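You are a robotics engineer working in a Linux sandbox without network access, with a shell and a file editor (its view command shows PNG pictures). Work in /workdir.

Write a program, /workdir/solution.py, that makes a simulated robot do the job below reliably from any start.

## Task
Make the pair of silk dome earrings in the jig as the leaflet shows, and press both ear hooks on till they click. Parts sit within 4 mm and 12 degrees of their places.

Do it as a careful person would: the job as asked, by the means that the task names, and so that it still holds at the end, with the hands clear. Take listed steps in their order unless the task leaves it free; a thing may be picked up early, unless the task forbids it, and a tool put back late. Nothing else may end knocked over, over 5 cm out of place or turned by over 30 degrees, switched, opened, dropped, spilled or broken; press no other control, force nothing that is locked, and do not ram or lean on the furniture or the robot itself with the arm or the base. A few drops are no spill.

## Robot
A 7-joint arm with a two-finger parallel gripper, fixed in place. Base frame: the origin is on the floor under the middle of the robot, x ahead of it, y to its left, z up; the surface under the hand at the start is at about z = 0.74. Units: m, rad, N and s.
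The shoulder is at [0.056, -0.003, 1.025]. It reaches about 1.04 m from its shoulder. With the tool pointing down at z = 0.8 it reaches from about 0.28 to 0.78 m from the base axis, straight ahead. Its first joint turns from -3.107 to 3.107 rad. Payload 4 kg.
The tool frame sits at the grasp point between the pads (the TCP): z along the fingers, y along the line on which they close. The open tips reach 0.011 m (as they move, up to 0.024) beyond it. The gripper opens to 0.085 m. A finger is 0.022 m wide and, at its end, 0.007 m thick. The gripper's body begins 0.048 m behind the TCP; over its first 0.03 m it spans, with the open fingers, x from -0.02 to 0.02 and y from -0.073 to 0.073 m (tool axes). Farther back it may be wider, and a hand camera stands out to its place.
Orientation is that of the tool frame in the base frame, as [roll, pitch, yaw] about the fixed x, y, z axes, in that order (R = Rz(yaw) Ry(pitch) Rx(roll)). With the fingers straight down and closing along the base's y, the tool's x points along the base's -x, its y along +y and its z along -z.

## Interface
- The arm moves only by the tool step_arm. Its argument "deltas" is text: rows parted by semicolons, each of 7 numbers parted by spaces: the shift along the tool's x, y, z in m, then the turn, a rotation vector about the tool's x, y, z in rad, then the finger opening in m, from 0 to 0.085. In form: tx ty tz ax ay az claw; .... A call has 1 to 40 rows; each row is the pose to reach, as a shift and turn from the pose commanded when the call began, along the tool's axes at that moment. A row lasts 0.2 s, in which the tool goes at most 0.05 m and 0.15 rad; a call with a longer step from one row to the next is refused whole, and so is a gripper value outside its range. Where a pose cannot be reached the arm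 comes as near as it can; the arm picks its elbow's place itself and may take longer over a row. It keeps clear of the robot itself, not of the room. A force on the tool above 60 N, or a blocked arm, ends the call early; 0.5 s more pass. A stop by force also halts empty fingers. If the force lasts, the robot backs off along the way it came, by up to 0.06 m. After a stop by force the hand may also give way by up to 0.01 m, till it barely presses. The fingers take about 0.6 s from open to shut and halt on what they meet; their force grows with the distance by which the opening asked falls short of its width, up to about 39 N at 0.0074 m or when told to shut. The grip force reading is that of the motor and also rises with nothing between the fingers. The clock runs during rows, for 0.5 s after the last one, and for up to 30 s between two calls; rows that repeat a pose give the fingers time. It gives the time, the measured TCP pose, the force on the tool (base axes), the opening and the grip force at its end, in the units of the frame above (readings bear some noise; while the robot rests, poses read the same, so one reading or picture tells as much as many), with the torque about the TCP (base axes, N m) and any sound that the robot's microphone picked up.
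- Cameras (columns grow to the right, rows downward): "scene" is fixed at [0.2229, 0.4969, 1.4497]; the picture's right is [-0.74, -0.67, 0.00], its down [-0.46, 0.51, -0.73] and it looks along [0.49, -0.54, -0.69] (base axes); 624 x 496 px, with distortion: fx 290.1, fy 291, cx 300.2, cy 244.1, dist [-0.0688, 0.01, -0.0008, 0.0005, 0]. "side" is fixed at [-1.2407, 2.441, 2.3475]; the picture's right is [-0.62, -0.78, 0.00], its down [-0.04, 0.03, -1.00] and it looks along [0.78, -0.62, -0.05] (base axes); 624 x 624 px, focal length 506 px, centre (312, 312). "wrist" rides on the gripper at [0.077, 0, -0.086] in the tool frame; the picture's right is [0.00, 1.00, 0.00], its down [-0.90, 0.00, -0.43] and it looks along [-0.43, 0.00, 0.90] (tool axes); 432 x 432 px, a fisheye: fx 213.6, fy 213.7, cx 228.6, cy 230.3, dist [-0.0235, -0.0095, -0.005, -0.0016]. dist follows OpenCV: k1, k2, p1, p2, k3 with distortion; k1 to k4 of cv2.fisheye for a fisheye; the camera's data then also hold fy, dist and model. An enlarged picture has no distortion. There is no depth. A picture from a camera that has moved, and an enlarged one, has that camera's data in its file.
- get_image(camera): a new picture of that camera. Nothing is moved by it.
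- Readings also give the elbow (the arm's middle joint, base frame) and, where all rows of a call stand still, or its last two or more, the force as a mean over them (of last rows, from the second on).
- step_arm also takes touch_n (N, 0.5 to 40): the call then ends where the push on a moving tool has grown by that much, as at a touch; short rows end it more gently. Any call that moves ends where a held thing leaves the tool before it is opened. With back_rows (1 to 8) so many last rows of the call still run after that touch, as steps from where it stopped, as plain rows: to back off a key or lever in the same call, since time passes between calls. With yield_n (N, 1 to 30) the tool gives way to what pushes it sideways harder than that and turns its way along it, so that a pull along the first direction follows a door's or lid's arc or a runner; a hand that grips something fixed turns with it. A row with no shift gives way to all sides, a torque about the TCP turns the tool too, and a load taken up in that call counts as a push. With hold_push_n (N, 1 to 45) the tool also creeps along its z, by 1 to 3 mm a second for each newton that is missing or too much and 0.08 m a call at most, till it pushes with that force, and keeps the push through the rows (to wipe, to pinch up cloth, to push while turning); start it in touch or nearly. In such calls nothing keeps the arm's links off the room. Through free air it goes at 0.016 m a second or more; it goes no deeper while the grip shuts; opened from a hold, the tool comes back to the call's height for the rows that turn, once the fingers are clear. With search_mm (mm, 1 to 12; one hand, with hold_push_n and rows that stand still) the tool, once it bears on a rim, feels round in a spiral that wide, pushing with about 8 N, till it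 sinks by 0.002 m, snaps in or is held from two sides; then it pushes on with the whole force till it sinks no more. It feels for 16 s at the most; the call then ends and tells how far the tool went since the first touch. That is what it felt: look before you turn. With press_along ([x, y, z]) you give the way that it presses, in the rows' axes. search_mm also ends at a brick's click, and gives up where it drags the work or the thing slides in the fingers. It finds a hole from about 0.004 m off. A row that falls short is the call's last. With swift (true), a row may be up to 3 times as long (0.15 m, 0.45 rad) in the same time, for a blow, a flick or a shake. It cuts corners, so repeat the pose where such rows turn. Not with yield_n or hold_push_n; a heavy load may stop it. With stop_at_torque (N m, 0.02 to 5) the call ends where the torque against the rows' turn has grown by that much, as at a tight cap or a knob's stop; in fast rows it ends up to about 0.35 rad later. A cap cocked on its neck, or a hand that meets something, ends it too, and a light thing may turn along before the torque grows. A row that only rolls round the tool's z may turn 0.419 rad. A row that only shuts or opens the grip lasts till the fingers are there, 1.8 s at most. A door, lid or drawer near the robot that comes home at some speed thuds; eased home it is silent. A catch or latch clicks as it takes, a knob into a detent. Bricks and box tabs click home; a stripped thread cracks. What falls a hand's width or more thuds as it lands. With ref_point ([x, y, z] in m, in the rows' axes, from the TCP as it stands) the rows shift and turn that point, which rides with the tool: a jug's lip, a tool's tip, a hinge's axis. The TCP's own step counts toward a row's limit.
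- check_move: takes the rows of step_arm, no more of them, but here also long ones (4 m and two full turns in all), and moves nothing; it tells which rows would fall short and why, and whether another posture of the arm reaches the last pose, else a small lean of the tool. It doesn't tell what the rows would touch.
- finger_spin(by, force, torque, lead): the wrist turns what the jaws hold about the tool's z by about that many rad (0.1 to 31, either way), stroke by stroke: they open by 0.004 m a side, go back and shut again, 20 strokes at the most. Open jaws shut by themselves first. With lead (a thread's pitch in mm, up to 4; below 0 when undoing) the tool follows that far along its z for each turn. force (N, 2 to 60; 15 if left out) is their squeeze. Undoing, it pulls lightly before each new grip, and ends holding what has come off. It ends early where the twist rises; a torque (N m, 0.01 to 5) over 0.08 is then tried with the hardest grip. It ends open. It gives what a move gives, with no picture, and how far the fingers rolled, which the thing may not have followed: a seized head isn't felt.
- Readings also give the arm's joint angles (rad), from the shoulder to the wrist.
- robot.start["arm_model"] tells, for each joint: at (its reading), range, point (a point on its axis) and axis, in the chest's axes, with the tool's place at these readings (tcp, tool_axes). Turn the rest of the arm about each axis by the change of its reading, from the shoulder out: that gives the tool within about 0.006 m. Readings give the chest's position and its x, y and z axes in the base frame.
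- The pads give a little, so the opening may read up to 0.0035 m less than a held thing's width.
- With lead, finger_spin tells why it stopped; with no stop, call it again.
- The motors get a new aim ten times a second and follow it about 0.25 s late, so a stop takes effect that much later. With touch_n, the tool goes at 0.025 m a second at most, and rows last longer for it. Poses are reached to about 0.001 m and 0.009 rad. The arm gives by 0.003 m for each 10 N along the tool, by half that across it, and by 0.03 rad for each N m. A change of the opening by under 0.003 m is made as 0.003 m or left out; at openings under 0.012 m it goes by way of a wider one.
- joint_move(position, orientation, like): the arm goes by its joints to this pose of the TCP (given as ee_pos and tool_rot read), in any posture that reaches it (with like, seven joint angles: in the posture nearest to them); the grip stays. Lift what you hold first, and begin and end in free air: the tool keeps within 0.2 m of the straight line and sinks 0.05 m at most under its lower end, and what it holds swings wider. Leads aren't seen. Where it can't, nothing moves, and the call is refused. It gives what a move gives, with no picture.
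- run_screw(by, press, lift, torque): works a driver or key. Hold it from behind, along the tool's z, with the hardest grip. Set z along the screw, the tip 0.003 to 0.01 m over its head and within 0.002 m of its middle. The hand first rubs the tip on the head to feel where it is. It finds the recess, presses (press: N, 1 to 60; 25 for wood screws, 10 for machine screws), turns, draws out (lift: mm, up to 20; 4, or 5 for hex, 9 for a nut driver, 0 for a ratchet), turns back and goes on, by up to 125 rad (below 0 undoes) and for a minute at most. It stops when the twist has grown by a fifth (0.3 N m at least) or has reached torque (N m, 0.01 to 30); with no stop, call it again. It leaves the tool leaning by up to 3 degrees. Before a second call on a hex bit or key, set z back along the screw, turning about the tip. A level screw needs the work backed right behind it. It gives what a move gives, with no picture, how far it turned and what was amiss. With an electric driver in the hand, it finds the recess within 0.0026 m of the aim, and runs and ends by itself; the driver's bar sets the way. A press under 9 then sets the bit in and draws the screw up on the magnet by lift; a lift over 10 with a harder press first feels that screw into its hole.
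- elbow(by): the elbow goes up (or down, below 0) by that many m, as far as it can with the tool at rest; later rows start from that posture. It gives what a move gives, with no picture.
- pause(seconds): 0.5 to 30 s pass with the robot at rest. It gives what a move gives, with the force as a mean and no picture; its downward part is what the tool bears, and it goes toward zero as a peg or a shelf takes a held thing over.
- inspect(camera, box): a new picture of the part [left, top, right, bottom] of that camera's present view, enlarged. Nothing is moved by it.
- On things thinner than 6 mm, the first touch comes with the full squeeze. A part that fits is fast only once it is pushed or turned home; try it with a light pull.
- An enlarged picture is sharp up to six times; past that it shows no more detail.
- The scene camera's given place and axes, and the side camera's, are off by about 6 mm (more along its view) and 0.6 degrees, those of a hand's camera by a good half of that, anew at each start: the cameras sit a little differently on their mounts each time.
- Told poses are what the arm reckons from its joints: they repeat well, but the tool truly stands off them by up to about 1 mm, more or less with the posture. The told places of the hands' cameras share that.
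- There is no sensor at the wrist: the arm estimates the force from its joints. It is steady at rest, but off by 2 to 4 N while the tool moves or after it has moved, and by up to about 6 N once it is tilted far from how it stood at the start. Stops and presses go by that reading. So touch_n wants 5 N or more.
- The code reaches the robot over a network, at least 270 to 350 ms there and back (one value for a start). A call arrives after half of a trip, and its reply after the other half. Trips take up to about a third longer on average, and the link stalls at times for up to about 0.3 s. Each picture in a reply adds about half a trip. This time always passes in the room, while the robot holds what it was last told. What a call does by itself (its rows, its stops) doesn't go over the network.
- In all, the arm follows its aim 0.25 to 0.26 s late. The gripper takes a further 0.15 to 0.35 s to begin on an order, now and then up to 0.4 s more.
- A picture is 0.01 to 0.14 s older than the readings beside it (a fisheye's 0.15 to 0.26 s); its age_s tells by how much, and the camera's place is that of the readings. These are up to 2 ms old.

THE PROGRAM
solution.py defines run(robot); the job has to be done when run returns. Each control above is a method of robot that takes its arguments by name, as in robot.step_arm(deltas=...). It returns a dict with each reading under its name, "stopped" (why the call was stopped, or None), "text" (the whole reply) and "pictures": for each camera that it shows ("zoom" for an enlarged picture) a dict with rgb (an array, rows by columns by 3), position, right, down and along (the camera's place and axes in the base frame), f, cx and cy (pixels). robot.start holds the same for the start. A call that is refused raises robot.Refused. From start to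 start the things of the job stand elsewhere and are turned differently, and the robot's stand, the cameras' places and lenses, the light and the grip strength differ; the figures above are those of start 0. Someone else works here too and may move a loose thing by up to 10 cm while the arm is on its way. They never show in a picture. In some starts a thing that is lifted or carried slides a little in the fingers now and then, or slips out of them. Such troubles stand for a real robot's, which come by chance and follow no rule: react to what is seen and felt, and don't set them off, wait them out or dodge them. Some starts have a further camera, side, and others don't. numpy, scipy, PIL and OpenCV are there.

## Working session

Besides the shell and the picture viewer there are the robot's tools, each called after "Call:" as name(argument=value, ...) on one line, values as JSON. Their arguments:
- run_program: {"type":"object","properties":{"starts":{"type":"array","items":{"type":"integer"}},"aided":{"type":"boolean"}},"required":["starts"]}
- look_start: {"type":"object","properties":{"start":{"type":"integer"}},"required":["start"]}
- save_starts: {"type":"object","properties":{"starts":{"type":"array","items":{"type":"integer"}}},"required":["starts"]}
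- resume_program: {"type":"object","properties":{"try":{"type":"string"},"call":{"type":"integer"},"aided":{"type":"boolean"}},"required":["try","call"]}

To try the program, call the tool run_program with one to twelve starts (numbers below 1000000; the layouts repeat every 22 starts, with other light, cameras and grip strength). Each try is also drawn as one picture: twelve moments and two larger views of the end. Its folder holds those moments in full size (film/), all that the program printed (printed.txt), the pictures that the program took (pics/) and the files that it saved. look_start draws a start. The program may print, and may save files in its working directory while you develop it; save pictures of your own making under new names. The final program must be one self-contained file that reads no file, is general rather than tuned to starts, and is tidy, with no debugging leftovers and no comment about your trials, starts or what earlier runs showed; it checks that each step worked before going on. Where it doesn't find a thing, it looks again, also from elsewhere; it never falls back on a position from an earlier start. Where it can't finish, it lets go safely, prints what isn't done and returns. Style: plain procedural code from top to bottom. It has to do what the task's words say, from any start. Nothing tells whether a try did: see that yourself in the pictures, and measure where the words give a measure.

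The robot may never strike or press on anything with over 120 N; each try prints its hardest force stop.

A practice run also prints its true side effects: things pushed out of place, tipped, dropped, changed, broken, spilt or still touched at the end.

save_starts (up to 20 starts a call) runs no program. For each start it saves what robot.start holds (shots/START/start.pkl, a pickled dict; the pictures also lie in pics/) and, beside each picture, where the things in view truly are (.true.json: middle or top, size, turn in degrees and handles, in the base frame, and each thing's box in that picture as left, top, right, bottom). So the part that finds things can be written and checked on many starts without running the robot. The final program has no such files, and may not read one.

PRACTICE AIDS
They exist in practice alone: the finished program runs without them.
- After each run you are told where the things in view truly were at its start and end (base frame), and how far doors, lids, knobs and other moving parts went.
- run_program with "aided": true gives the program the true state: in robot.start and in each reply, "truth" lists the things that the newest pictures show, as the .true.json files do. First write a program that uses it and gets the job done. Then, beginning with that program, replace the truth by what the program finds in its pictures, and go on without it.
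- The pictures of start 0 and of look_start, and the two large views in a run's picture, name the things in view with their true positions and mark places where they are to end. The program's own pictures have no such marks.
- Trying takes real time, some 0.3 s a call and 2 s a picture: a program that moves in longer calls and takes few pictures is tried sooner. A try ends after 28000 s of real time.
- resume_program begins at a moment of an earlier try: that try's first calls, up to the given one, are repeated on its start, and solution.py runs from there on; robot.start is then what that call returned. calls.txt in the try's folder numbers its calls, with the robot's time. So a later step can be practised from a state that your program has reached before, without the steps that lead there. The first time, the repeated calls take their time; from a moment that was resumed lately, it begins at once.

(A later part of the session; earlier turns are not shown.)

```bash
cd /workdir; cat dev/src/50*.py dev/src/60*.py
```

```text
# ---------------------------------------------------------------- what is on the table

def ground():
    """The table and the board."""
    board = np.r_[S.board.c[:2], S.table_z]
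    return [solid([0.7, 0, S.table_z - 0.1], [1, 1, 0.1]), solid(board, np.r_[BOARD_HALF + MM, BOARD_THICKNESS], S.board.R)]


def over_board(points, margin=0.0):
    return np.all(np.abs((points - S.board.c) @ S.board.R)[..., :2] < BOARD_HALF - margin, axis=-1)


def height_above_ground(part):
    return clearance(part.c, part.R, KINDS[part.kind].spheres, ground())


def middle_of(thing):
    return placed(KINDS[thing.kind].middle * UP, thing) if thing.kind else thing.c


def bulk(thing):
    """The solids that stand for a thing; one that is only known by its colour gets a generous column."""
    if thing.kind is None:
        radius, height = {"gold": (0.012, 0.045), "teal": (0.022, 0.0), "blue": (0.012, 0.0)}[thing.colour]
        return [solid(thing.c, [0, 0, height], radius=radius)]
    if thing.kind == "jig":
        return [solid(middle_of(thing), JIG_HALF, thing.R)]
    return [solid(sphere[:3], radius=sphere[3] + 0.5 * MM) for sphere in placed_spheres(thing)]


def assembled():
    return [part for station in S.stations for part in station.parts]


def obstacles(but=None):
    solids = ground() + S.stands + S.clutter + S.bumps
    if S.leaflet is not None:
        face = S.leaflet.R @ about_y(LEAFLET_LEAN)
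        solids.append(solid(S.leaflet.c + face @ [0.05, 0, 0.15], [0.05, S.leaflet.half, 0.15], face, 0.004))
    for thing in S.loose + assembled() + [S.jig]:
        if thing is not None and thing is not but:
            solids += bulk(thing)
    for station in S.stations:
        if station.doubt:  # it is not known what stands there
            solids.append(solid(placed(HOLES[station.hole] + 0.035 * UP, S.jig), [0, 0, 0.035], radius=0.016))
    return np.array(solids)


def clutter_round(views, part):
    """Solids for what both pictures show close to a part: other parts, and the little pegs on the mat."""
    middle = middle_of(part)
    level = S.table_z + 3 * MM + BOARD_THICKNESS * over_board(middle)
    steps = np.arange(-0.036, 0.036, 0.5 * MM)
    points = np.stack(np.meshgrid(middle[0] + steps, middle[1] + steps, [level], indexing="ij"), axis=-1)[:, :, 0]
    tall, low, hidden = [], [], []
    for view in views:
        pixels = project(view, points.reshape(-1, 3)).reshape(points.shape[:2] + (2,))
        colours = np.max([colour_map(view, colour) for colour in ("gold", "teal", "blue")], axis=0)
        hidden.append(sample(np.float32(silhouette(view, part, (3 if part.kind == "dome" else 1.5) * MM)), pixels) > 0.5)
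        tall.append((sample(colours, pixels) > 0.8) & ~hidden[-1])
        low.append((sample(colour_map(view, "brown"), pixels) > 0.75) & over_board(points, 0.008) & ~hidden[-1])
    solids = []
    for seen, height, least in ((tall, 0.014, 60), (low, 2.5 * MM, 6)):
        labels, count = ndimage.label(np.all(np.logical_or(seen, hidden), axis=0) & np.any(seen, axis=0))
        for patch in (points[labels == k] for k in range(1, count + 1)):
            if len(patch) >= least:
                centre, size, angle = cv2.minAreaRect(patch[:, :2].astype(np.float32))
                solids.append(solid(np.r_[centre, level], np.r_[np.divide(size, 2), height], about_z(np.radians(angle))))
    return solids


def plan_view(view, z, cell):
    """A wide view redrawn as seen from straight above: the points of a level, their pixels, and which are seen."""
    xs, ys = np.arange(0.28, 1.0, cell), np.arange(-0.6, 0.6, cell)
    points = np.stack(np.meshgrid(xs, ys, [z], indexing="ij"), axis=-1)[:, :, 0]
    position, axes = camera_pose(view)
    sight = points - position
    in_tool = sight @ view.R
    seen = ((sight @ axes[:, 2] > 0.52 * np.linalg.norm(sight, axis=2)) & (in_tool[..., 0] > -0.63 * in_tool[..., 2]))
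    pixels = np.full(points.shape[:2] + (2,), -9.0)
    pixels[seen] = project(view, points[seen])
    return points, pixels, seen & np.all((pixels > 1) & (pixels < np.array(view.rgb.shape[1::-1]) - 2), axis=2)


def grey_patches(view, z, cell):
    """The points of each large patch that is not wood: the mat, the leaflet, the floor."""
    points, pixels, seen = plan_view(view, z, cell)
    rgb = sample(view.rgb, pixels)
    red = tints(cv2.GaussianBlur(rgb, (0, 0), 1))[0]
    levels = np.clip(128 + 600 * red[seen], 0, 255).astype(np.uint8)
    limit = (cv2.threshold(levels, 0, 255, cv2.THRESH_OTSU)[0] - 128) / 600
    grey = seen & (red < limit) & (rgb[..., 0] > 0.45 * np.median(rgb[seen, 0]))
    labels, count = ndimage.label(ndimage.binary_opening(grey, disc(0.01 / cell)))
    return [points[labels == k] for k in range(1, count + 1) if np.sum(labels == k) * cell ** 2 > 0.002]


def fullest_stretch(values, half):
    """The middle of the stretch of a given half length that holds most values, and how many it holds."""
    values = np.sort(values)
    middles = np.arange(values[0], values[-1], 0.5 * MM)
    counts = np.searchsorted(values, middles + half) - np.searchsorted(values, middles - half)
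    counts = ndimage.gaussian_filter1d(counts.astype(float), 6)
    return middles[counts.argmax()], counts.max()


def find_board(view):
    """Looks for the board in a wide view, and takes its mat as the measure of grey."""
    cell = 2 * MM
    for patch in grey_patches(view, S.table_z + BOARD_THICKNESS, cell):
        options = [about_z(angle) for angle in np.radians(np.arange(-30, 30, 0.25))]
        fits = np.array([[fullest_stretch(patch @ R[:, k], BOARD_HALF[k] - 3 * MM) for k in (0, 1)] for R in options])
        best = fits[:, :, 1].sum(axis=1).argmax()
        inside = fits[best, :, 1].min()
        if inside * cell ** 2 > 0.75 * 4 * np.prod(BOARD_HALF) and inside > 0.85 * len(patch):
            S.board = SimpleNamespace(c=options[best] @ np.r_[fits[best, :, 0], S.table_z], R=options[best])
            S.cast = S.cast + np.median(tints(sample(view.rgb, project(view, patch[::20])[None])), axis=(1, 2))
            return True
    return False


def find_leaflet(views):
    """Fits a line to the foot of the leaflet, which stands behind the board."""
    feet = []
    for view in views:
        for patch in grey_patches(view, S.table_z, 2 * MM):
            behind = patch[((patch - S.board.c) @ S.board.R)[:, 0] > BOARD_HALF[0] + 0.012]
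            if len(behind) > 0.8 * len(patch):
                feet += [behind[behind[:, 1] == y][0] for y in np.unique(behind[:, 1])]
    S.leaflet = None
    if len(feet) > 40:
        feet = np.array(feet)
        options = [(angle, level) for angle in np.radians(np.arange(-20, 20, 0.5))
                   for level in np.percentile(feet @ about_z(angle)[:, 0], np.arange(2, 50, 3))]
        near = [np.abs(feet @ about_z(angle)[:, 0] - level) < 0.004 for angle, level in options]
        best = np.argmax(np.sum(near, axis=1))
        R = about_z(options[best][0])
        foot = feet[near[best]] @ R
        ends = np.percentile(foot[:, 1], [0.5, 99.5])
        S.leaflet = SimpleNamespace(c=R @ [np.median(foot[:, 0]), ends.mean(), S.table_z], R=R, half=np.ptp(ends) / 2)


def hidden_by_leaflet(view, points):
    """Which points of the table a camera cannot see because the leaflet is in the way."""
    if S.leaflet is None:
        return np.zeros(points.shape[:-1], bool)
    face = S.leaflet.R @ about_y(LEAFLET_LEAN)
    eye, ends = (camera_pose(view)[0] - S.leaflet.c) @ face, (points - S.leaflet.c) @ face + [0.006, 0, 0]
    share = eye[0] / (eye[0] - np.maximum(ends[..., 0], 0))
    return (ends[..., 0] > 0) & (np.abs(eye[1] + share * (ends[..., 1] - eye[1])) < S.leaflet.half + 0.04)


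def spot_jig(view):
    """Where a wide view shows two dark holes in a dark frame, and how clearly."""
    cell = 2 * MM
    points, pixels, seen = plan_view(view, S.table_z + 0.028, cell)
    marks = cv2.morphologyEx(sample(colour_map(view, "light"), pixels), cv2.MORPH_BLACKHAT, disc(0.022 / cell))
    silk = sample(cv2.dilate(colour_map(view, "teal") + colour_map(view, "blue"), disc(5)), pixels) > 0.4
    marks = np.minimum(marks, 1.2) * (seen & ~silk & ~hidden_by_leaflet(view, points))
    marks = cv2.dilate(marks, disc(3))
    offsets = np.stack(np.meshgrid(*[np.arange(-44, 45) * cell] * 2, [0], indexing="ij"), axis=-1)[:, :, 0]
    best = None
    for angle in np.radians(np.arange(0, 180, 4)):
        local = np.abs(offsets @ about_z(angle))
        edge = np.max(local[..., :2] - JIG_HALF[:2], axis=2)
        from_hole = np.hypot(local[..., 0] - HOLES[1, 0], local[..., 1])
        frame, holes, plate = np.abs(edge) < 3 * MM, from_hole < 4 * MM, (edge < -0.01) & (from_hole > 0.011)
        score = cv2.filter2D(marks, -1, frame / frame.sum() + 0.5 * holes / holes.sum() - 2 * plate / plate.sum())
        if best is None or score.max() > best.match:
            middle = points.reshape(-1, 3)[score.argmax()]
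            best = SimpleNamespace(kind="jig", c=middle - KINDS["jig"].height * UP, R=about_z(angle), match=score.max())
    return best


def find_hole(views, near):
    """The middle of the mouth of an empty hole of the jig near a point, or None."""
    rays = []
    for view in views:
        scale = pixels_per_metre(view, near)
        light = colour_map(view, "light")
        dark = cv2.GaussianBlur(cv2.morphologyEx(light, cv2.MORPH_BLACKHAT, np.ones((int(0.014 * scale),) * 2)),
                                (0, 0), 1.5 * MM * scale)
        pixels = np.stack(np.meshgrid(*map(np.arange, dark.shape[::-1])), axis=-1)
        dark[np.linalg.norm(pixels - project(view, near), axis=2) > 0.013 * scale] = 0
        if dark.max() < 0.6:
            return None
        patches = ndimage.label(dark > 0.4 * dark.max())[0]
        rays.append(ray(view, pixels[patches == patches.flat[dark.argmax()]].mean(axis=0)))
    return crossing(rays)


def fit_jig(views, rough):
    """The jig's pose from two enlarged pictures, or None; it may lean on the edge of the board."""
    holes = [find_hole(views, point) for point in placed(HOLES, rough)]
    if any(hole is None for hole in holes) or abs(np.linalg.norm(holes[1] - holes[0]) - 0.08) > 0.003:
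        return None
    level = turn(shortest_turn(rough.R[:, 0], holes[1] - holes[0])) @ rough.R
    rolled = [level @ turn([roll, 0, 0]) for roll in np.radians(np.arange(-21, 22, 7))]
    tries = [fit(views, pose("jig", np.mean(holes, axis=0) - R @ HOLES.mean(axis=0), R), reach=1.5 * MM) for R in rolled]
    return max(tries, key=lambda jig: jig.match)


def spot_parts(view, least):
    """Gold, teal and blue patches in a wide view: things of which only the colour and a line of sight are known."""
    cell, eye = 1.5 * MM, camera_pose(view)[0]
    points, pixels, seen = plan_view(view, S.table_z + 0.019, cell)
    seen &= ~hidden_by_leaflet(view, points) & (np.linalg.norm(points - eye, axis=2) < 0.36)
    seen &= sample(view.rgb[..., 1] + view.rgb[..., 2], pixels) > 20
    spots = []
    for colour, size in (("gold", 3 * MM), ("teal", 8 * MM), ("blue", 4 * MM)):
        strength = cv2.GaussianBlur(sample(colour_map(view, colour), pixels) * seen, (0, 0), size / cell)
        peaks = (strength == cv2.dilate(strength, disc(6 * size / cell))) & (strength > least)
        spots += [SimpleNamespace(kind=None, colour=colour, c=point, eye=eye) for point in points[peaks]]
    return spots


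def same_thing(part, thing):
    """Whether a known part accounts for another part, or for a patch of colour."""
    if thing.kind is not None:
        return np.linalg.norm(middle_of(part) - middle_of(thing)) < 0.008
    shape = KINDS[part.kind]
    aside = np.cross(placed(shape.spheres[:, :3], part) - thing.eye, unit(thing.c - thing.eye))
    return thing.colour == shape.colour and np.min(np.linalg.norm(aside, axis=1) - shape.spheres[:, 3]) < 0.005

# ---------------------------------------------------------------- finding things

def view_from_above(y):
    """A wide view of the whole work place."""
    p, R = np.array([0.47, y, S.table_z + 0.29]), hand(0, 0.25)
    if S.board is None:
        swing_to(p, R)
        glide(rest=1)
    else:
        travel(p, R, rest=2)
    return wide_view()


def get_bearings():
    """Finds the board, the leaflet and roughly the jig, and then the loose parts."""
    for y in (0, 0.18, -0.18):
        S.overview = view_from_above(y)
        if find_board(S.overview):
            break
    else:
        raise Setback("the board is not to be seen")
    find_leaflet([S.overview])
    S.jig = spot_jig(S.overview)
    survey()


def survey(wide=False):
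    """Looks over the board, or with `wide` over all the table within reach, and lists the loose things."""
    rows = [(-0.24, 0.0)] * wide + [(-0.07, 0.0), (0.1, 0.15)]
    columns = np.arange(-2, 3) * 0.2 if wide else np.arange(-1, 2) * 0.2
    if S.p[1] > S.board.c[1]:
        columns = columns[::-1]
    spots, S.survey = [], []
    for row, (ahead, tilt) in enumerate(rows):
        for left in columns[::(-1) ** row]:
            R = hand(0, tilt)
            p = within_reach(S.board.c + S.board.R @ [ahead, left, 0.23] - R @ S.mount_p, R)
            while clearance(p, R, moving_spheres(), obstacles()) < 0.02 and p[2] < S.table_z + 0.25:
                p = within_reach(p + [-0.01, 0, 0.01], R)
            travel(p, R, rest=2)
            S.survey.append(wide_view())
            spots += spot_parts(S.survey[-1], 0.3 if wide else 0.45)
    S.loose = [part for part in S.loose if part.kind and any(same_thing(part, spot) for spot in spots)]
    for spot in sorted(spots, key=lambda spot: flat_distance(spot.c, spot.eye)):
        if not any(same_thing(thing, spot) if thing.kind else thing.colour == spot.colour
                   and flat_distance(thing.c, spot.c) < 0.014 for thing in S.loose + assembled()):
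            S.loose.append(spot)


def look_at(thing):
    """Looks closely at a loose thing and puts what it turns out to be in its place; returns that, or None."""
    colour, near = KINDS[thing.kind].colour if thing.kind else thing.colour, middle_of(thing)
    try:
        for aside in (0, 1.6):
            views = stereo_views(near, 0.045, aside=aside)
            part = recognise(views, colour, near)
            if part is not None and part.match > 0.6:
                if np.linalg.norm(middle_of(part) - near) < 0.025:
                    break
                near = middle_of(part)
            elif all(core(view, colour, near) is None for view in views):
                break
    finally:
        S.loose = [other for other in S.loose if other is not thing]
    if part is None or part.match < 0.45 or any(same_thing(other, part) for other in assembled()):
        return None
    S.loose = [other for other in S.loose if not same_thing(part, other)] + [part]
    gap = height_above_ground(part)
    if S.calibrated and abs(gap) < 2.5 * MM and over_board(part.c, 0.015) == over_board(part.c, -0.05):
        S.table_z += gap
    if part.kind == "pin" and part.R[2, 2] > 0.9 and abs(gap) < 0.015:
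        S.stands = [stand for stand in S.stands if flat_distance(stand, part.c) > 0.02]
        S.stands.append(solid(part.c, [0.016, 0.016, 0.008], S.board.R))
    S.clutter = clutter_round(views, part)
    return part


def find(kind):
    """A loose part of a kind, just measured. What has fallen on the jig comes first, then what lies nearest."""
    def rank(thing):
        return S.jig is None or flat_distance(thing.c, S.jig.c) > 0.075, thing.kind is None, thing.c[0]

    for wide in (False, True, None):
        while options := [thing for thing in S.loose
                          if thing.kind == kind or not thing.kind and thing.colour == KINDS[kind].colour]:
            part = look_at(min(options, key=rank))
            if part is not None and part.kind == kind:
                return part
        if wide is not None:
            survey(wide)
    raise Setback(f"no {kind} is to be seen")


def calibrate():
    """Measures how the camera really sits on the hand, by looking at a pin from all round."""
    pin, pairs, pins = find("pin"), [], []
    middle = placed(KINDS["pin"].height / 2 * UP, pin)
    stances = [(-2.1, 0), (-0.9, 0.45), (0.3, -0.3), (1.5, 0.45), (2.1, 0)]
    for side, tilt in stances[::-1 if joints_for(S.p, S.R)[6] < 0 else 1]:
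        R = hand(heading(middle) + side, tilt)
        if viewpoints(middle, R, 0.16, 0.4):
            views = stereo_views(middle, 0.035, 0.16, orientations=[R])
            seen = recognise(views, "gold", middle_of(pin))
            if seen is not None and seen.kind == "pin" and seen.match > 0.55:
                pairs.append(views)
                pins.append(seen)
    if len(pairs) < 3 or solve_mount(pairs, pins) > 2.2 * MM:
        S.mount_error = np.zeros(6)
        raise Setback("the camera could not be calibrated")
    gap = height_above_ground(fit([view for views in pairs for view in views], pins[0], reach=0.008))
    S.table_z += gap * (abs(gap) < 0.008)
    find_board(S.overview)
    find_leaflet([S.overview] + S.survey)
    S.calibrated = True


def locate_jig():
    """Measures the jig's pose, first where it was last seen and then wherever a wide view shows it."""
    for y in (None, 0, 0.18, -0.18):
        rough = S.jig if y is None else spot_jig(view_from_above(y))
        if rough is None:
            continue
        if S.jig is not None and rough.R[:, 0] @ S.jig.R[:, 0] < 0:
            rough.R = rough.R @ about_z(np.pi)
        views = stereo_views(middle_of(rough), 0.1, 0.23, 0.33)
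        jig = fit(views, fit(views, rough, reach=0.008)) if assembled() else fit_jig(views, rough)
        if jig is not None and jig.match > 0.35:
            update_jig(jig)
            return
    raise Setback("the jig is not to be seen")


def carry_along(parts, old, new):
    """Moves parts, in the mind, together with a thing that was thought to be at one pose and is at another."""
    for part, own in [(part, in_tool(part, old.c, old.R)) for part in parts]:
        part.c, part.R = placed(own.c, new), new.R @ own.R


def update_jig(jig):
    carry_along(assembled(), S.jig, jig)
    S.jig = jig
```

```bash
cd /workdir; cat dev/src/70*.py
```

```text
# ---------------------------------------------------------------- choosing a grasp

def near_solids(point, but=None):
    """The ground, followed by the other obstacles that the hand could touch while it works at a point."""
    solids = obstacles(but)
    height = solids[:, 2] + np.linalg.norm(solids[:, 3:6], axis=1) + solids[:, 15] - point[2]
    near = distances(point[None], solids)[:, 0] < np.where(height > 0.02, 0.35, 0.11)
    near[:len(ground())] = True
    return solids[near]


def open_width(kind):
    return KINDS[kind].grip.width + FINGER_GAP * (2 if kind == "jig" else 1)


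def finger_sweep(shut, wide):
    return np.vstack([hand_spheres(shut), hand_spheres(wide)])


def grasp_orientations(part, slants):
    """(cost, part, slant, tool orientation) for closing across a part's axis, with the hand at a slant to it."""
    options = []
    for own in [part] + [reversed_part(part)] * (part.kind in REVERSIBLE):
        base, spins = with_axis(own.R[:, 2]), [(spin, 0) for spin in np.radians(np.arange(0, 360, 15))]
        if part.kind == "jig":
            base, spins = own.R, [(0, 0), (np.pi, 0)]
        elif part.kind == "hook" and own.R[2, 2] > 0.9:
            base, spins = own.R, [(HOOK_FLAT * (2 * k + 1 + off), abs(off)) for k in range(8) for off in (0, 0.6, -0.6)]
        for spin, unease in spins:
            for slant in np.radians(slants):
                R = base @ hand(spin, slant)
                lean, roll = angle_between(R[:, 2], -UP), abs(R[2, 1])
                if lean < 0.82:
                    cost = unease + lean + 2 * roll + 0.8 * (slant < 0) + 0.12 * effort(part.c, R)
                    options.append((cost, own, slant, R))
    return sorted(options, key=lambda option: option[0])


def reach_in(part, slant, R, offset, least_depth, spheres, solids):
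    """The deepest free grasp with the part `offset` from the middle of the pads, or None."""
    hold, tip = KINDS[part.kind].grip, tip_reach(KINDS[part.kind].grip.width)
    depth = hold.depth * (np.cos(slant) if part.kind == "hook" and abs(slant) < 1.15 else 1)
    for _ in range(4):
        p = placed(hold.height * UP, part) - R @ [offset, 0, tip - depth]
        room = clearance(p, R, spheres, solids)
        if room > MM:
            break
        depth -= (1.1 * MM - room) / -R[2, 2]
        if depth < least_depth:
            return None
    else:
        return None
    held = in_tool(part, p, R)
    load = placed_spheres(held)
    if part.kind == "hook" and any(abs(x) < 0.0125 and abs(y) > 0.0058 and z < tip + MM
                                   for x, y, z in placed(HOOK_WIRE, held)):
        return None
    back = max(0.022, 0.008 + np.max(tip - load[:, 2] + load[:, 3]))
    way = [p - d * R[:, 2] for d in np.arange(0.003, back, 0.004)] + [p + 0.015 * UP, p + 0.03 * UP]
    if not all(reachable(q, R, 0.5) for q in (p, way[-3], way[-1])):
        return None
    if min(clearance(q, R, spheres, solids) for q in way) < 0.8 * MM:
        return None
    others = solids[len(ground()):]
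    beside = clearance(p, R, spheres, others) if len(others) else 1
    shallow = 250 * max(min(hold.depth, 0.0045) - depth, 0) + 500 * max(0.0018 - depth, 0)
    off_centre = 40 * abs(offset) + 400 * max(abs(offset) - 0.0075, 0)
    cost = shallow + off_centre + 120 * max(0.005 - beside, 0) + 0.5 * (not reachable(p, R))
    return SimpleNamespace(part=part, p=p, R=R, held=held, back=back, cost=cost)


def plan_grasp(part, slants, further_cost=lambda grasp: 0, least_depth=1.8 * MM):
    """The best grasp of a part, or None. `further_cost` rates a grasp for what follows; None rules it out."""
    spheres = finger_sweep(KINDS[part.kind].grip.width, open_width(part.kind))
    solids, best = near_solids(middle_of(part), part), None
    for cost, own, slant, R in grasp_orientations(part, slants):
        if best is not None and cost > best.cost:
            break
        if not reachable(middle_of(part) - 0.02 * R[:, 2], R, 1):
            continue
        grasps = [reach_in(own, slant, R, offset * MM, least_depth, spheres, solids)
                  for offset in (0, 4, -4, 6, -6, 7.5, -7.5, 9, -9)]
        grasp = min(filter(None, grasps), key=lambda grasp: grasp.cost, default=None)
        if grasp is not None and (best is None or cost + grasp.cost < best.cost):
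            more = further_cost(grasp)
            if more is not None and (best is None or cost + grasp.cost + more < best.cost):
                grasp.cost += cost + more
                best = grasp
    return best


# ---------------------------------------------------------------- taking, holding and setting down

def held_view():
    """An enlarged picture of the held part, placed in the tool frame."""
    height = KINDS[S.held.kind].height
    view = close_view(placed(height / 2 * UP, in_room(S.held)), 0.016 + height / 2)
    view.p, view.R = np.zeros(3), np.eye(3)
    return view


def held_shape():
    """The shape of the held part; a soft one is squeezed to the width of the grip."""
    shape, across = SimpleNamespace(**vars(KINDS[S.held.kind])), S.held.R[1]
    squash = min(S.width / shape.grip.width, 1) - 1 if S.held.kind in ("dome", "bead") else 0

    def squeezed(points):
        return points + squash * np.outer(points @ across, across)

    shape.outlines = [(colour, [squeezed(piece) for piece in pieces]) for colour, pieces in shape.outlines]
    shape.wire = None if shape.wire is None else squeezed(shape.wire)
    return shape


def lose_hold():
    kind, S.held = S.held.kind, None
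    raise Setback(f"the {kind} slipped out")


def measure_grip():
    """Measures where along the pads a part has been gripped, and how a hook has rolled."""
    view, shape, held = held_view(), held_shape(), S.held
    ways, rolls = [[0.004, 0, 0, 0, 0, 0], [0, 0.002, 0, 0, 0, 0], [0, 0, 0, 0, 0.01, 0]], [0]
    if held.kind == "hook":
        ways, rolls = ways + [np.r_[0, 0, 0, 0.5 * held.R[:, 2]]], [0, 0.4, -0.4]
    tries = [fit([view], pose(held.kind, held.c, held.R @ about_z(roll)), shape, 2 * MM, ways) for roll in rolls]
    S.held = max(tries, key=lambda part: part.match)
    if S.held.match < 0.25 or filled([view], S.held) < 0.35:
        kind, S.held = held.kind, None
        set_fingers(open_width(kind))
        raise Setback(f"the {kind} is not seen in the fingers")


def look_in_hand():
    """Checks that the held part is still there and notes if it has slid; returns how far."""
    view, shape, before = held_view(), held_shape(), S.held
    # One picture cannot tell depth, so the part is taken to have slid the way its weight pulls it.
    visible = unit(np.cross([0, 1, 0], middle_of(before) - camera_pose(view)[0]))
    down = S.R[2] * [1, 0, 1]
    along = unit(visible + 8 * down * (down @ visible))
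    ways = np.array([np.r_[0.01 * along, 0, 0, 0], [0, 0.002, 0, 0, 0, 0],
                     [0, 0, 0, 0, 0.02 if before.kind in REVERSIBLE else 0.3, 0]])
    held = fit([view], before, shape, 1.5 * MM, 0.1 * ways)
    slid = max((fit([view], before, shape, reach, ways) for reach in (2.5 * MM, 7 * MM)), key=lambda part: part.match)
    if slid.match > held.match + 0.06:
        held = slid
    if filled([view], held) < 0.35 and (before.kind == "dome" or S.width < S.held_width - 0.002):
        lose_hold()
    if held.match < 0.25:
        raise Setback(f"the {before.kind} sits badly in the fingers")
    S.held = held
    return np.linalg.norm(held.c - before.c)


def check_hold(reply):
    """Raises a setback if what was held is gone. Returns whether the move was cut short by a mere slide."""
    alarm = "left the" in str(reply["stopped"])
    if S.held is None or not alarm and S.width > S.held_width - 0.003:
        return False
    set_fingers(S.opening)
    if S.width < KINDS[S.held.kind].grip.width - 0.0045 and S.held.kind != "dome":
        lose_hold()
    if S.held.kind != "jig":
        look_in_hand()
    S.held_width = S.width
    return alarm


def reach_down(p, R, kind):
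    """Lowers the open fingers round a part, gently and in two stages, so that the second corrects the first."""
    for goal in (p - 0.007 * R[:, 2], p):
        if glide(goal, R, step=3 * MM, rest=1, touch_n=7)["stopped"]:
            short = (p - S.p) @ R[:, 2]
            tips = [S.p + S.R @ [0, side * (S.width / 2 + 0.0035), tip_reach(S.width) + 0.005] for side in (1, -1)]
            glide(S.p - MM * R[:, 2], rest=1)
            if short > 1.5 * MM:
                S.bumps += [solid(tip, [0.004, 0.002, 0.004], S.R) for tip in tips]
                raise Setback(f"the fingers met something beside the {kind}")


def take_hold(grasp):
    """Closes the fingers on a part, after a last look at it from just above."""
    part, R, shape = grasp.part, grasp.R, KINDS[grasp.part.kind]
    set_fingers(open_width(part.kind))
    travel(grasp.p - grasp.back * R[:, 2], R, rest=3)
    view = close_view(middle_of(part), 0.09 if part.kind == "jig" else 0.03)
    seen = fit([view], part, ways=np.c_[0.005 * R.T[:2], np.zeros((2, 3))])
    if seen.match < 0.3 or np.linalg.norm(seen.c - part.c) > 0.004:
        raise Setback(f"the {part.kind} is no longer where it was")
    p = grasp.p + seen.c - part.c
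    glide(p - (grasp.back - 0.003) * R[:, 2], R)
    reach_down(p, R, part.kind)
    set_fingers(shape.grip.squeeze)
    if S.width > shape.grip.width + 0.001:
        set_fingers(shape.grip.squeeze)
    if not -(0.008 if part.kind == "dome" else 0.003) < S.width - shape.grip.width < 0.003:
        set_fingers(open_width(part.kind))
        raise Setback(f"the fingers did not close on the {part.kind}")
    # Closing puts the part midway between the pads and its axis parallel to them.
    held = in_tool(seen, S.p, S.R)
    square = shortest_turn(held.R[:, 2], held.R[:, 2] * [1, 0, 1])
    S.held = moved(held, np.r_[0, -placed(shape.grip.height * UP, held)[1], 0, square], shape.grip.height)
    S.held_width = S.width
    S.loose = [thing for thing in S.loose if not same_thing(part, thing)]
    S.clutter, S.bumps = [], []


def comes_away(p, R, resting):
    """Lifts a gripped part from a pose and tells by the load whether it leaves the board behind."""
    for height in (0.006, 0.014):
        check_hold(glide(p + height * UP, R, step=3 * MM, rest=3))
        if S.force[2] < resting - 4.5:
            return False
    return True


def work_loose(p, R, resting):
    """Twists a part that is jammed on one of the board's pegs to and fro under a light pull, till it comes off."""
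    kind, centre = S.held.kind, p + R @ middle_of(S.held)
    twists = [about_z(0.45 * np.sin(phase)) for phase in np.linspace(0, 8 * np.pi, 80)]
    for _ in range(4):
        check_hold(follow([(centre + 0.007 * UP + twist @ (p - centre), twist @ R) for twist in twists]))
        if comes_away(p, R, resting):
            raise Setback(f"the {kind} was jammed and has to be gripped anew")
    glide(p, R, step=3 * MM)
    let_go(0.04)
    raise Setback(f"the {kind} is jammed on the board")


def pick_up(grasp):
    """Grips a thing and lifts it."""
    take_hold(grasp)
    if grasp.part.kind == "jig":
        S.jig = None
    else:
        measure_grip()
        before = S.p, S.R, S.force[2]
        if not comes_away(*before) and over_board(middle_of(grasp.part)):
            work_loose(*before)
    check_hold(glide(S.p + 0.02 * UP, step=0.01))


def let_go(rise):
    """Opens the fingers a little and lifts them clear."""
    width, S.held = KINDS[S.held.kind].grip.width, None
    set_fingers(width + RELEASE_GAP)
    glide(S.p + rise * UP, step=0.015)


def free_spots(half):
    """Places on the table in front of the board with room round them, the handiest first."""
    solids = obstacles()[1:]
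    spots = [np.r_[(S.board.c + S.board.R @ [-BOARD_HALF[0] - gap, left, 0])[:2], S.table_z]
             for gap in (0.07, 0.085, 0.1) for left in np.arange(-0.36, 0.37, 0.02)]
    room = balls(np.array([(0, y, 0.01) for y in np.linspace(-half, half, 7)]), 0)
    spots = [spot for spot in spots if spot[0] > 0.37 and clearance(spot, S.board.R, room, solids) > 0.062]
    return sorted(spots, key=lambda spot: abs(spot[1]) + 2 * abs(spot[0] - 0.43))


def touching_down(spot, R):
    """The tool position at which the held thing, with its middle over a spot, comes to rest on the ground."""
    p = spot + 0.1 * UP - R @ middle_of(S.held)
    return p - clearance(p, R, moving_spheres(), ground()[:1]) * UP


def set_down(spot, R):
    """Sets the held thing down on a spot, by touch; returns where it then is."""
    p = touching_down(spot, R)
    travel(p + 0.015 * UP, R)
    check_hold(glide(p - 0.004 * UP, R, step=2 * MM, touch_n=14 if S.held.kind == "jig" else 6))
    thing = in_room(S.held)
    let_go(0.04)
    return thing


def lay_out(handy=lambda part: True):
    """Sets the held thing down on a free spot of the table, if possible so that it lies handily.

    A fallen dome is set down so upright that it drops onto its rim, or else, as a first stage, aslant.
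    """
    held, spheres, solids, options = S.held, moving_spheres(), obstacles(), []
    tips = np.radians(np.arange(-120, 121, 5)) if held.kind == "dome" else [0]
    orientations = [about_z(angle) @ S.R @ about_y(tip) for angle in np.radians(np.arange(0, 360, 30)) for tip in tips]
    for spot in free_spots(0.055 if held.kind == "jig" else 0.02)[:12:4]:
        for R in (R for R in orientations if R[2, 2] < -0.35):
            p = touching_down(spot, R)
            if reachable(p, R, 0.5) and clearance(p + 0.002 * UP, R, spheres, solids) > 0:
                part = pose(held.kind, p + R @ held.c, R @ held.R)
                sideways = abs(unit(spot[:2]) @ part.R[:2, 2])
                tilt = angle_between(part.R[:, 2], UP)
                unease = 4 * min(tilt, 1 + abs(tilt - DOME_ASLANT)) + 100 * height_above_ground(part)
                options.append((sideways + unease + 0.1 * effort(p, R) + flat_distance(spot, S.p), spot, R, part))
    if not options:
        raise Setback("there is no free spot")
    options.sort(key=lambda option: option[0])
    _, spot, R, _ = next((option for option in options[:10] if handy(option[3])), options[0])
    thing = set_down(spot, R)
    if thing.kind == "jig":
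        S.jig = thing
    else:
        S.loose.append(thing)


def nudge(part):
    """Rolls a part that cannot be gripped a little way towards free room, under the shut finger tips."""
    middle, spheres, solids = middle_of(part), hand_spheres(0), near_solids(middle_of(part), part)
    own, walls = placed_spheres(part), solids[1 + over_board(middle):]
    thick = own[np.linalg.norm(own[:, :3] - middle, axis=1) < 0.012]
    top = np.r_[middle[:2], np.max(thick[:, 2] + thick[:, 3]) - 2 * MM]
    angles = np.radians([90, -90] if abs(part.R[2, 2]) < 0.5 else np.arange(0, 360, 30)) + heading(part.R[:, 2])
    for angle in sorted(angles, key=lambda angle: -clearance(0.008 * about_z(angle)[:, 0], np.eye(3), thick, walls)):
        way = about_z(angle)[:, 0]
        for overlap in MM * np.array([10, 8, 6, 4.5, 3, 2]):
            for side, half in ((0, 0.011), (np.pi, 0.011), (np.pi / 2, 0.007), (-np.pi / 2, 0.007)):
                p, R = top + (half - overlap) * way + tip_reach(0) * UP, hand(angle + side)
                ends = (p, p + 1.6 * overlap * way)
                if all(reachable(q, R, 0.5) and clearance(q, R, spheres, solids) > 0 for q in ends):
                    set_fingers(0)
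                    travel(p + 0.015 * UP, R, rest=2)
                    glide(p, R, step=2 * MM, rest=1, touch_n=10)
                    follow(line(ends[0], R, ends[1], R, 3 * MM) + [(ends[1] + 0.004 * way + 0.03 * UP, R)])
                    return
    raise Setback(f"the {part.kind} cannot be reached")
```

```bash
cd /workdir; cat dev/src/80*.py; cat dev/ed.py dev/lg.sh
```

```text
# ---------------------------------------------------------------- the jig

def jig_stands_well():
    """Whether the jig is level, within easy reach, and borne up under both holes."""
    feet = placed(np.array([(x, y, 0) for x in (-0.052, 0.052) for y in (-0.014, 0.014)]), S.jig)
    borne = over_board(feet).all() or not over_board(feet, -0.018).any()
    return borne and S.jig.R[2, 2] > np.cos(0.04) and 0.36 < np.linalg.norm(S.jig.c[:2]) < 0.67


def ready_jig():
    """Finds the jig; if it leans on the board's edge or hangs over it, sets it flat on the table."""
    locate_jig()
    if jig_stands_well():
        return
    for thing in list(S.loose):
        if thing.kind in (None, "pin") and flat_distance(thing.c, S.jig.c) < 0.1 and any(thing is t for t in S.loose):
            look_at(thing)
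    S.clutter = []
    grasp = plan_grasp(S.jig, (0, 15, -15, 25, -25))
    if grasp is None:
        raise Setback("the jig cannot be gripped")
    left = np.clip(S.jig.c[1], -0.1, 0.1)
    pick_up(grasp)
    spot = min(free_spots(0.055), key=lambda spot: abs(spot[1] - left) + 2 * abs(spot[0] - 0.42), default=None)
    if spot is None:
        raise Setback("there is no room for the jig")
    ends = [S.board.R @ about_z(side) @ S.held.R.T for side in (np.pi / 2, -np.pi / 2)]
    S.jig = set_down(spot, min(ends, key=lambda R: effort(spot, R)))
    locate_jig()
    if not jig_stands_well():
        raise Setback("the jig does not stand level")


# ---------------------------------------------------------------- building an earring

def seat_of(station, kind):
    """The axis on which a part goes on, the point where its foot enters, and the point where that ends up."""
    if kind == "pin":
        mouth = placed(HOLES[station.hole], S.jig)
        return S.jig.R[:, 2], mouth, mouth - HOLE_DEPTH * S.jig.R[:, 2]
    pin = station.parts[0]
    return pin.R[:, 2], placed(KINDS["pin"].height * UP, pin), placed(KINDS[kind].seat * UP, pin)


def plan_placing(held, station, reserve):
    """The best tool orientation for putting a held part on, and how far short of its seat the hand must stop.

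    With `reserve`, the plan leaves room for the part to sit a little differently in the fingers.
    """
    axis, entry, seat = seat_of(station, held.kind)
    width = KINDS[held.kind].grip.width
    spheres, solids, best = finger_sweep(width, width + RELEASE_GAP), near_solids(seat), None
    slack, margin = (0, MM) if reserve else (0.8, -0.5 * MM)
    for spin in np.radians(np.arange(0, 360, 15)):
        R = with_axis(axis) @ about_z(spin) @ held.R.T
        p = seat - R @ held.c
        if not (reachable(p, R, slack) and reachable(p + 0.09 * axis, R, slack)):
            continue
        q = joints_for(p, R)
        cost = 0.1 * effort(p, R) + 0.15 * abs(q[6]) + 0.3 * abs(q[4]) + 0.5 * (not reachable(p, R))
        for short in np.arange(0, np.linalg.norm(entry - seat) - (0.033 if held.kind == "dome" else 0.0045), MM):
            if best is not None and cost + 30 * short > best.cost:
                break
            if all(clearance(p + (short + up) * axis, R, spheres, solids) > margin for up in (0, 0.006, 0.015, 0.03)):
                best = SimpleNamespace(R=R, short=short, cost=cost + 30 * short)
                break
    return best


def grasp_for(part, station):
    """A grasp from which a part can be put on, or None."""
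    def placing_cost(grasp):
        plan = plan_placing(grasp.held, station, reserve=True)
        return None if plan is None else plan.cost

    standing = abs(part.R[2, 2]) > 0.9
    return plan_grasp(part, (0, 15, 22, 30, 45, 50, 57, 65, -15, -30), placing_cost, -MM if standing else 1.8 * MM)


def righting_cost(grasp):
    """How badly a grasp serves for righting a dome that lies aslant; the hand leans farthest camera up."""
    slant = np.arctan2(grasp.held.R[0, 2], -grasp.held.R[2, 2])
    return 5 * abs(slant - 0.2) if grasp.part.kind == "dome" and grasp.part.R[2, 2] > -0.95 else 0


def fetch(kind, station):
    """Picks up a part of a kind so that it can be put on; one that lies badly is first laid out afresh."""
    for _ in range(5):
        part = find(kind)
        grasp = grasp_for(part, station)
        if grasp is not None:
            pick_up(grasp)
            return
        slants = range(-165, 181, 15)
        grasp = plan_grasp(part, slants, righting_cost) or plan_grasp(part, slants, righting_cost, -1.5 * MM)
        if grasp is None:
            nudge(part)
        else:
            pick_up(grasp)
            lay_out(lambda laid: kind == "dome" or grasp_for(laid, station))
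    raise Setback(f"the {kind} cannot be gripped the right way")


def measure_pin(station, views):
    """Fits the free end of a pin and lets its parts go along; returns whether it was seen."""
    pin, top = station.parts[0], KINDS[station.parts[-1].kind]
    shape = SimpleNamespace(**vars(KINDS["pin"]))
    shape.middle = shape.height
    if len(station.parts) > 1:
        shape.outlines = [("gold", [shaft(max(top.seat + top.height, 0.034) / MM)])]
    ways = np.diag([0.01, 0.01, 0.004, 0.05, 0.05, 0])[:5]
    seen = max((fit(views, pin, shape, reach, ways) for reach in (2.5 * MM, 8 * MM)), key=lambda part: part.match)
    if seen.match < 0.35:
        return False
    carry_along(station.parts, pin, seen)
    return True


def sight_seat(station, R):
    """Measures the hole or the pin's tip with the hand turned as it will be for putting the part on."""
    axis, entry, _ = seat_of(station, S.held.kind)
    upright = handy_orientations(entry, lean_and_side(S.R)[1])
    views = stereo_views(entry - 0.012 * axis * bool(station.parts), 0.026, 0.15, 0.55, [R] + upright)
    if station.parts:
        return measure_pin(station, views)
    mouth = find_hole(views, entry)
    if mouth is not None:
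        update_jig(fit(views, pose("jig", S.jig.c + mouth - entry, S.jig.R), reach=MM, ways=0.1 * ANY_WAY[:3]))
    return mouth is not None


def mouth_of(part):
    """The point of a part that meets the pin's tip first, or of a pin that meets the jig's hole."""
    return placed(DOME_CAP * UP, part) if part.kind == "dome" else part.c


def line_up(point, axis, R):
    """Brings the held part's mouth just over a point, with its axis along the given one."""
    for _ in range(3):
        R = turn(shortest_turn(R @ S.held.R[:, 2], axis)) @ R
        travel(point + 0.013 * axis - R @ S.held.c, R, rest=2)
        if look_in_hand() < MM:
            break
    for height in (0.008, 0.0055, 0.0035, 0.0025):
        check_hold(glide(S.p + point + height * axis - mouth_of(in_room(S.held)), step=3 * MM, rest=1))
        if height < 0.008 and np.linalg.norm(np.cross(mouth_of(in_room(S.held)) - point, axis)) < 0.5 * MM:
            break


def put_on(station):
    """Threads the held part on its pin, or stands a pin in its hole, and lets go."""
    kind = S.held.kind
    for offset in MM * np.array([(0, 0), (0, 0), (-1.2, 0), (1.2, 0), (0, 1.2), (0, -1.2)]):
        plan = plan_placing(S.held, station, reserve=False)
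        if plan is None:
            raise Setback(f"the {kind} is not held so that it can be put on")
        if not sight_seat(station, plan.R):
            raise Setback(f"the place for the {kind} is not to be seen")
        axis, entry, seat = seat_of(station, kind)
        aside = offset[0] * unit(np.cross(plan.R[:, 1], -axis)) + offset[1] * plan.R[:, 1]
        line_up(entry + aside, axis, plan.R)
        goal = seat + aside + (plan.short or -0.5 * MM) * axis
        reply = glide(S.p + goal - in_room(S.held).c, step=2 * MM, rest=1, touch_n=12 if kind == "pin" else 7)
        check_hold(reply)
        if (entry - mouth_of(in_room(S.held))) @ axis > (0.012 if kind == "dome" else 0.004):
            let_go(placed(HOLES[station.hole], S.jig)[2] + 0.095 - (S.p + tip_reach(S.width) * S.R[:, 2])[2])
            return
        check_hold(glide(S.p + (0.015 + (entry - in_room(S.held).c) @ axis) * axis, step=0.006))
    raise Setback(f"the {kind} does not go on")


def add_part(station):
    fetch(ORDER[len(station.parts)], station)
    clicks, station.highest = S.clicks, len(station.parts)
    try:
        put_on(station)
    finally:
        station.doubt, station.clicked = True, S.clicks > clicks


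def seen_on_pin(views, station, kind):
    """The pose of a part of a kind that the pictures show on a station's pin (a pin: in the hole), or None."""
    axis, entry, seat = seat_of(station, kind)
    shape = SimpleNamespace(**vars(KINDS[kind]))
    shape.outlines = [(shape.colour, shape.outlines[0][1])]
    ways = np.diag([0.005, 0.005, 0.01, 0.1, 0.1, kind == "hook"])
    spins = np.radians(np.arange(0, 360, 30 if kind == "hook" else 360))
    rises = [0.0015] if kind == "hook" else np.arange(0, np.linalg.norm(entry - seat), 0.005)
    part = max((fit(views, pose(kind, seat + rise * axis, with_axis(axis) @ about_z(spin)), shape, ways=ways)
                for rise in rises for spin in spins), key=lambda part: part.match * filled(views, part))
    centred = np.linalg.norm(np.cross(mouth_of(part) - seat, axis)) < 0.005
    centred &= angle_between(part.R[:, 2], axis) < (0.6 if kind == "dome" else 0.25)
    return part if centred and part.match > 0.35 and filled(views, part) > 0.6 else None


def top_part(views, station):
    """The highest part that the pictures show at a station, or None."""
    for kind in ORDER[:min(station.highest, len(station.parts)) + 1][::-1]:
        part = seen_on_pin(views, station, kind)
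        if part is not None:
            return part
    return None


def review(station):
    """Looks at a station, from a second side if something is amiss, and brings the list of its parts up to date."""
    for again in (False, True):
        target = placed(HOLES[station.hole], S.jig) + (0.045 if station.highest > 2 else 0.022) * UP
        part = top_part(stereo_views(target, 0.038, 0.16, 0.55, aside=1.5 * again), station)
        level = -1 if part is None else ORDER.index(part.kind)
        if again or level == station.highest:
            break
        if level + 1 < len(station.parts) or part is None:
            locate_jig()
    station.parts = station.parts[:level] + [part] if part else []
    station.doubt = False
    if level == 1 and rise_of(station) > 0.028:  # the dome only perches on the pin's tip
        S.loose.append(station.parts.pop())
    elif level < station.highest:
        station.highest = max(level, 0)
        raise Setback(f"the {ORDER[level + 1]} is not in its place")


def rise_of(station):
    """How far the top part stands above its seat."""
    top = station.parts[-1]
    axis, _, seat = seat_of(station, top.kind)
    return (top.c - seat) @ axis


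def wire_error(station):
    """The turn that would make a hook's wire point along the jig, the same way for both earrings."""
    return wrap(heading(S.jig.R[:, 0] * S.wire_way) - heading(station.parts[-1].R[:, 0]))


def push_down(axis, force):
    """Pushes the held part along an axis in short strokes, each put straight again, till it clicks or resists."""
    start, clicks, pushed = S.p, S.clicks, 0.0
    resting = np.array(glide(rest=2)["force"])
    while pushed < 0.04:
        aside = start - S.p - ((start - S.p) @ axis) * axis
        reply = glide(S.p + aside - 0.003 * axis, step=MM, rest=2)
        pushed += 0.003
        if S.clicks > clicks or reply["stopped"] or (reply["force"] - resting) @ axis > force:
            break
    give = pushed - (start - S.p) @ axis
    glide(S.p + (give - MM) * axis, step=2 * MM, rest=1)
    return S.clicks > clicks


def press_home(station):
    """Grips the top part from above and pushes it down; a hook is first turned, and pushed until it clicks."""
    part = station.parts[-1]
    axis, hook = part.R[:, 2], part.kind == "hook"
    spin = turn(axis * wire_error(station)) if hook else np.eye(3)
    grasp = plan_grasp(part, [0], lambda grasp: 0 if reachable(grasp.p, spin @ grasp.R, 0.5) else None)
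    grasp = grasp or plan_grasp(part, [0])
    if grasp is None:
        raise Setback(f"the {part.kind} cannot be gripped to be pressed")
    while not reachable(grasp.p, spin @ grasp.R, 0.5):
        spin = turn(0.8 * turn_vector(spin))
    try:
        take_hold(grasp)
        centre = middle_of(in_room(S.held))
        glide(centre + spin @ (S.p - centre), spin @ S.R, rest=1)
        if not station.clicked:
            station.clicked = push_down(axis, 32 if hook else 5) and hook
    finally:
        station.doubt = True
        if S.held is not None:
            let_go(0.05)


def next_job(station):
    """The stage that a station is at, and what has to be done there; nothing if the earring is finished."""
    count = len(station.parts)
    if station.doubt:
        return 0, review
    if count < len(ORDER):
        return (count - 0.5, press_home) if count and rise_of(station) > 2.5 * MM else (count, add_part)
    if not station.clicked or abs(wire_error(station)) > np.radians(5):
        return count, press_home
    return np.inf, None


# ---------------------------------------------------------------- the whole job

def back_off():
    """Lifts the hand clear after a setback, and sets down what it still holds."""
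    check_hold(glide(within_reach(S.p + 0.05 * UP, S.R), step=0.015))
    if S.held is not None:
        lay_out()
    set_fingers(0.085)


def failure(step, *arguments):
    """Runs a step and returns what went wrong, or None."""
    try:
        step(*arguments)
    except (Setback, S.robot.Refused) as setback:
        return str(setback)
    except (ValueError, cv2.error):
        return "a picture could not be made out"
    return None


def attempt(step, *arguments):
    """Runs a step; after a setback, frees the hand, takes stock of the table and returns what went wrong."""
    reason = failure(step, *arguments)
    if reason and S.board is not None:
        for _ in range(3):
            if not failure(back_off):
                break
        if S.wire_way is not None:
            failure(locate_jig)
        failure(survey)
    return reason


def run(robot):
    vars(S).update(robot=robot, table_z=0.74, cast=np.zeros(2), opening=0.085, held=None, clicks=0, calibrated=False,
                   board=None, leaflet=None, jig=None, wire_way=None, loose=[], stands=[], clutter=[], bumps=[])
    S.stations = [SimpleNamespace(hole=hole, parts=[], highest=0, doubt=False, clicked=False, tries={}, reason=None)
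                  for hole in (0, 1)]
    note(robot.start)
    measure_arm(robot.start)
    measure_camera(robot.start)

    # A jig that cannot be set level is used as it lies.
    for step, needed in ((get_bearings, True), (calibrate, True), (ready_jig, False), (locate_jig, True)):
        for _ in range(5):
            reason = attempt(step)
            if not reason:
                break
        if reason and needed:
            print(f"Not done: neither earring is begun, because {reason}.")
            return
    S.wire_way = -1 if S.jig.R[1, 0] > 0 else 1

    # The earring that is behind comes first, so that both go through the leaflet's steps together.
    while waiting := [station for station in S.stations
                      if next_job(station)[1] and station.tries.get(len(station.parts), 0) < 14]:
        station = min(waiting, key=lambda station: next_job(station)[0])
        station.tries[len(station.parts)] = station.tries.get(len(station.parts), 0) + 1
        station.reason = attempt(next_job(station)[1], station) or station.reason

    attempt(view_from_above, 0)
    for station in S.stations:
        if next_job(station)[1]:
            step = ORDER[len(station.parts)] if len(station.parts) < len(ORDER) else "hook's click"
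            print(f"Not done: earring {station.hole + 1} still lacks the {step} ({station.reason}).")
def sub(f,a,b,cnt=1):
    f='/workdir/dev/src/'+f if '/' not in f else f
    s=open(f).read(); assert a in s,(f,a[:70]); open(f,'w').write(s.replace(a,b) if cnt==0 else s.replace(a,b,cnt))
def cut(f,start,end,new):
    f='/workdir/dev/src/'+f if '/' not in f else f
    s=open(f).read(); i=s.index(start); j=s.index(end,i+1) if end else len(s); open(f,'w').write(s[:i]+new+s[j:])
#!/bin/bash
# usage: lg.sh run from to [pattern]
awk -v a=$2 -v b=$3 '{n=substr($0,2,4)+0; if(n>=a&&n<=b) print}' /workdir/runs/$1/log.txt | sed -E "s/joints allow a turn about the tool's z of: \[[^]]*\]\|?//; s/; the commanded pose.*(got|one)//; s/mean force: \[[^]]*\]\|?//; s/the force on the tool changed by as much as was asked/TOUCH/; s/^\[ *([0-9]+) +[0-9.]+\] +/\1 /; s/^(.*)(look_at|plan_grasp|take_hold)\((.{0,30}).*\) ->/\1\2 ->/" | grep -vE "=> (find|sight_seat) -> [a-zT]|^[0-9]+ (take_hold|sight_seat|let_go|find)\(" | grep -E "${4:-.}" | cut -c1-${W:-190}
```

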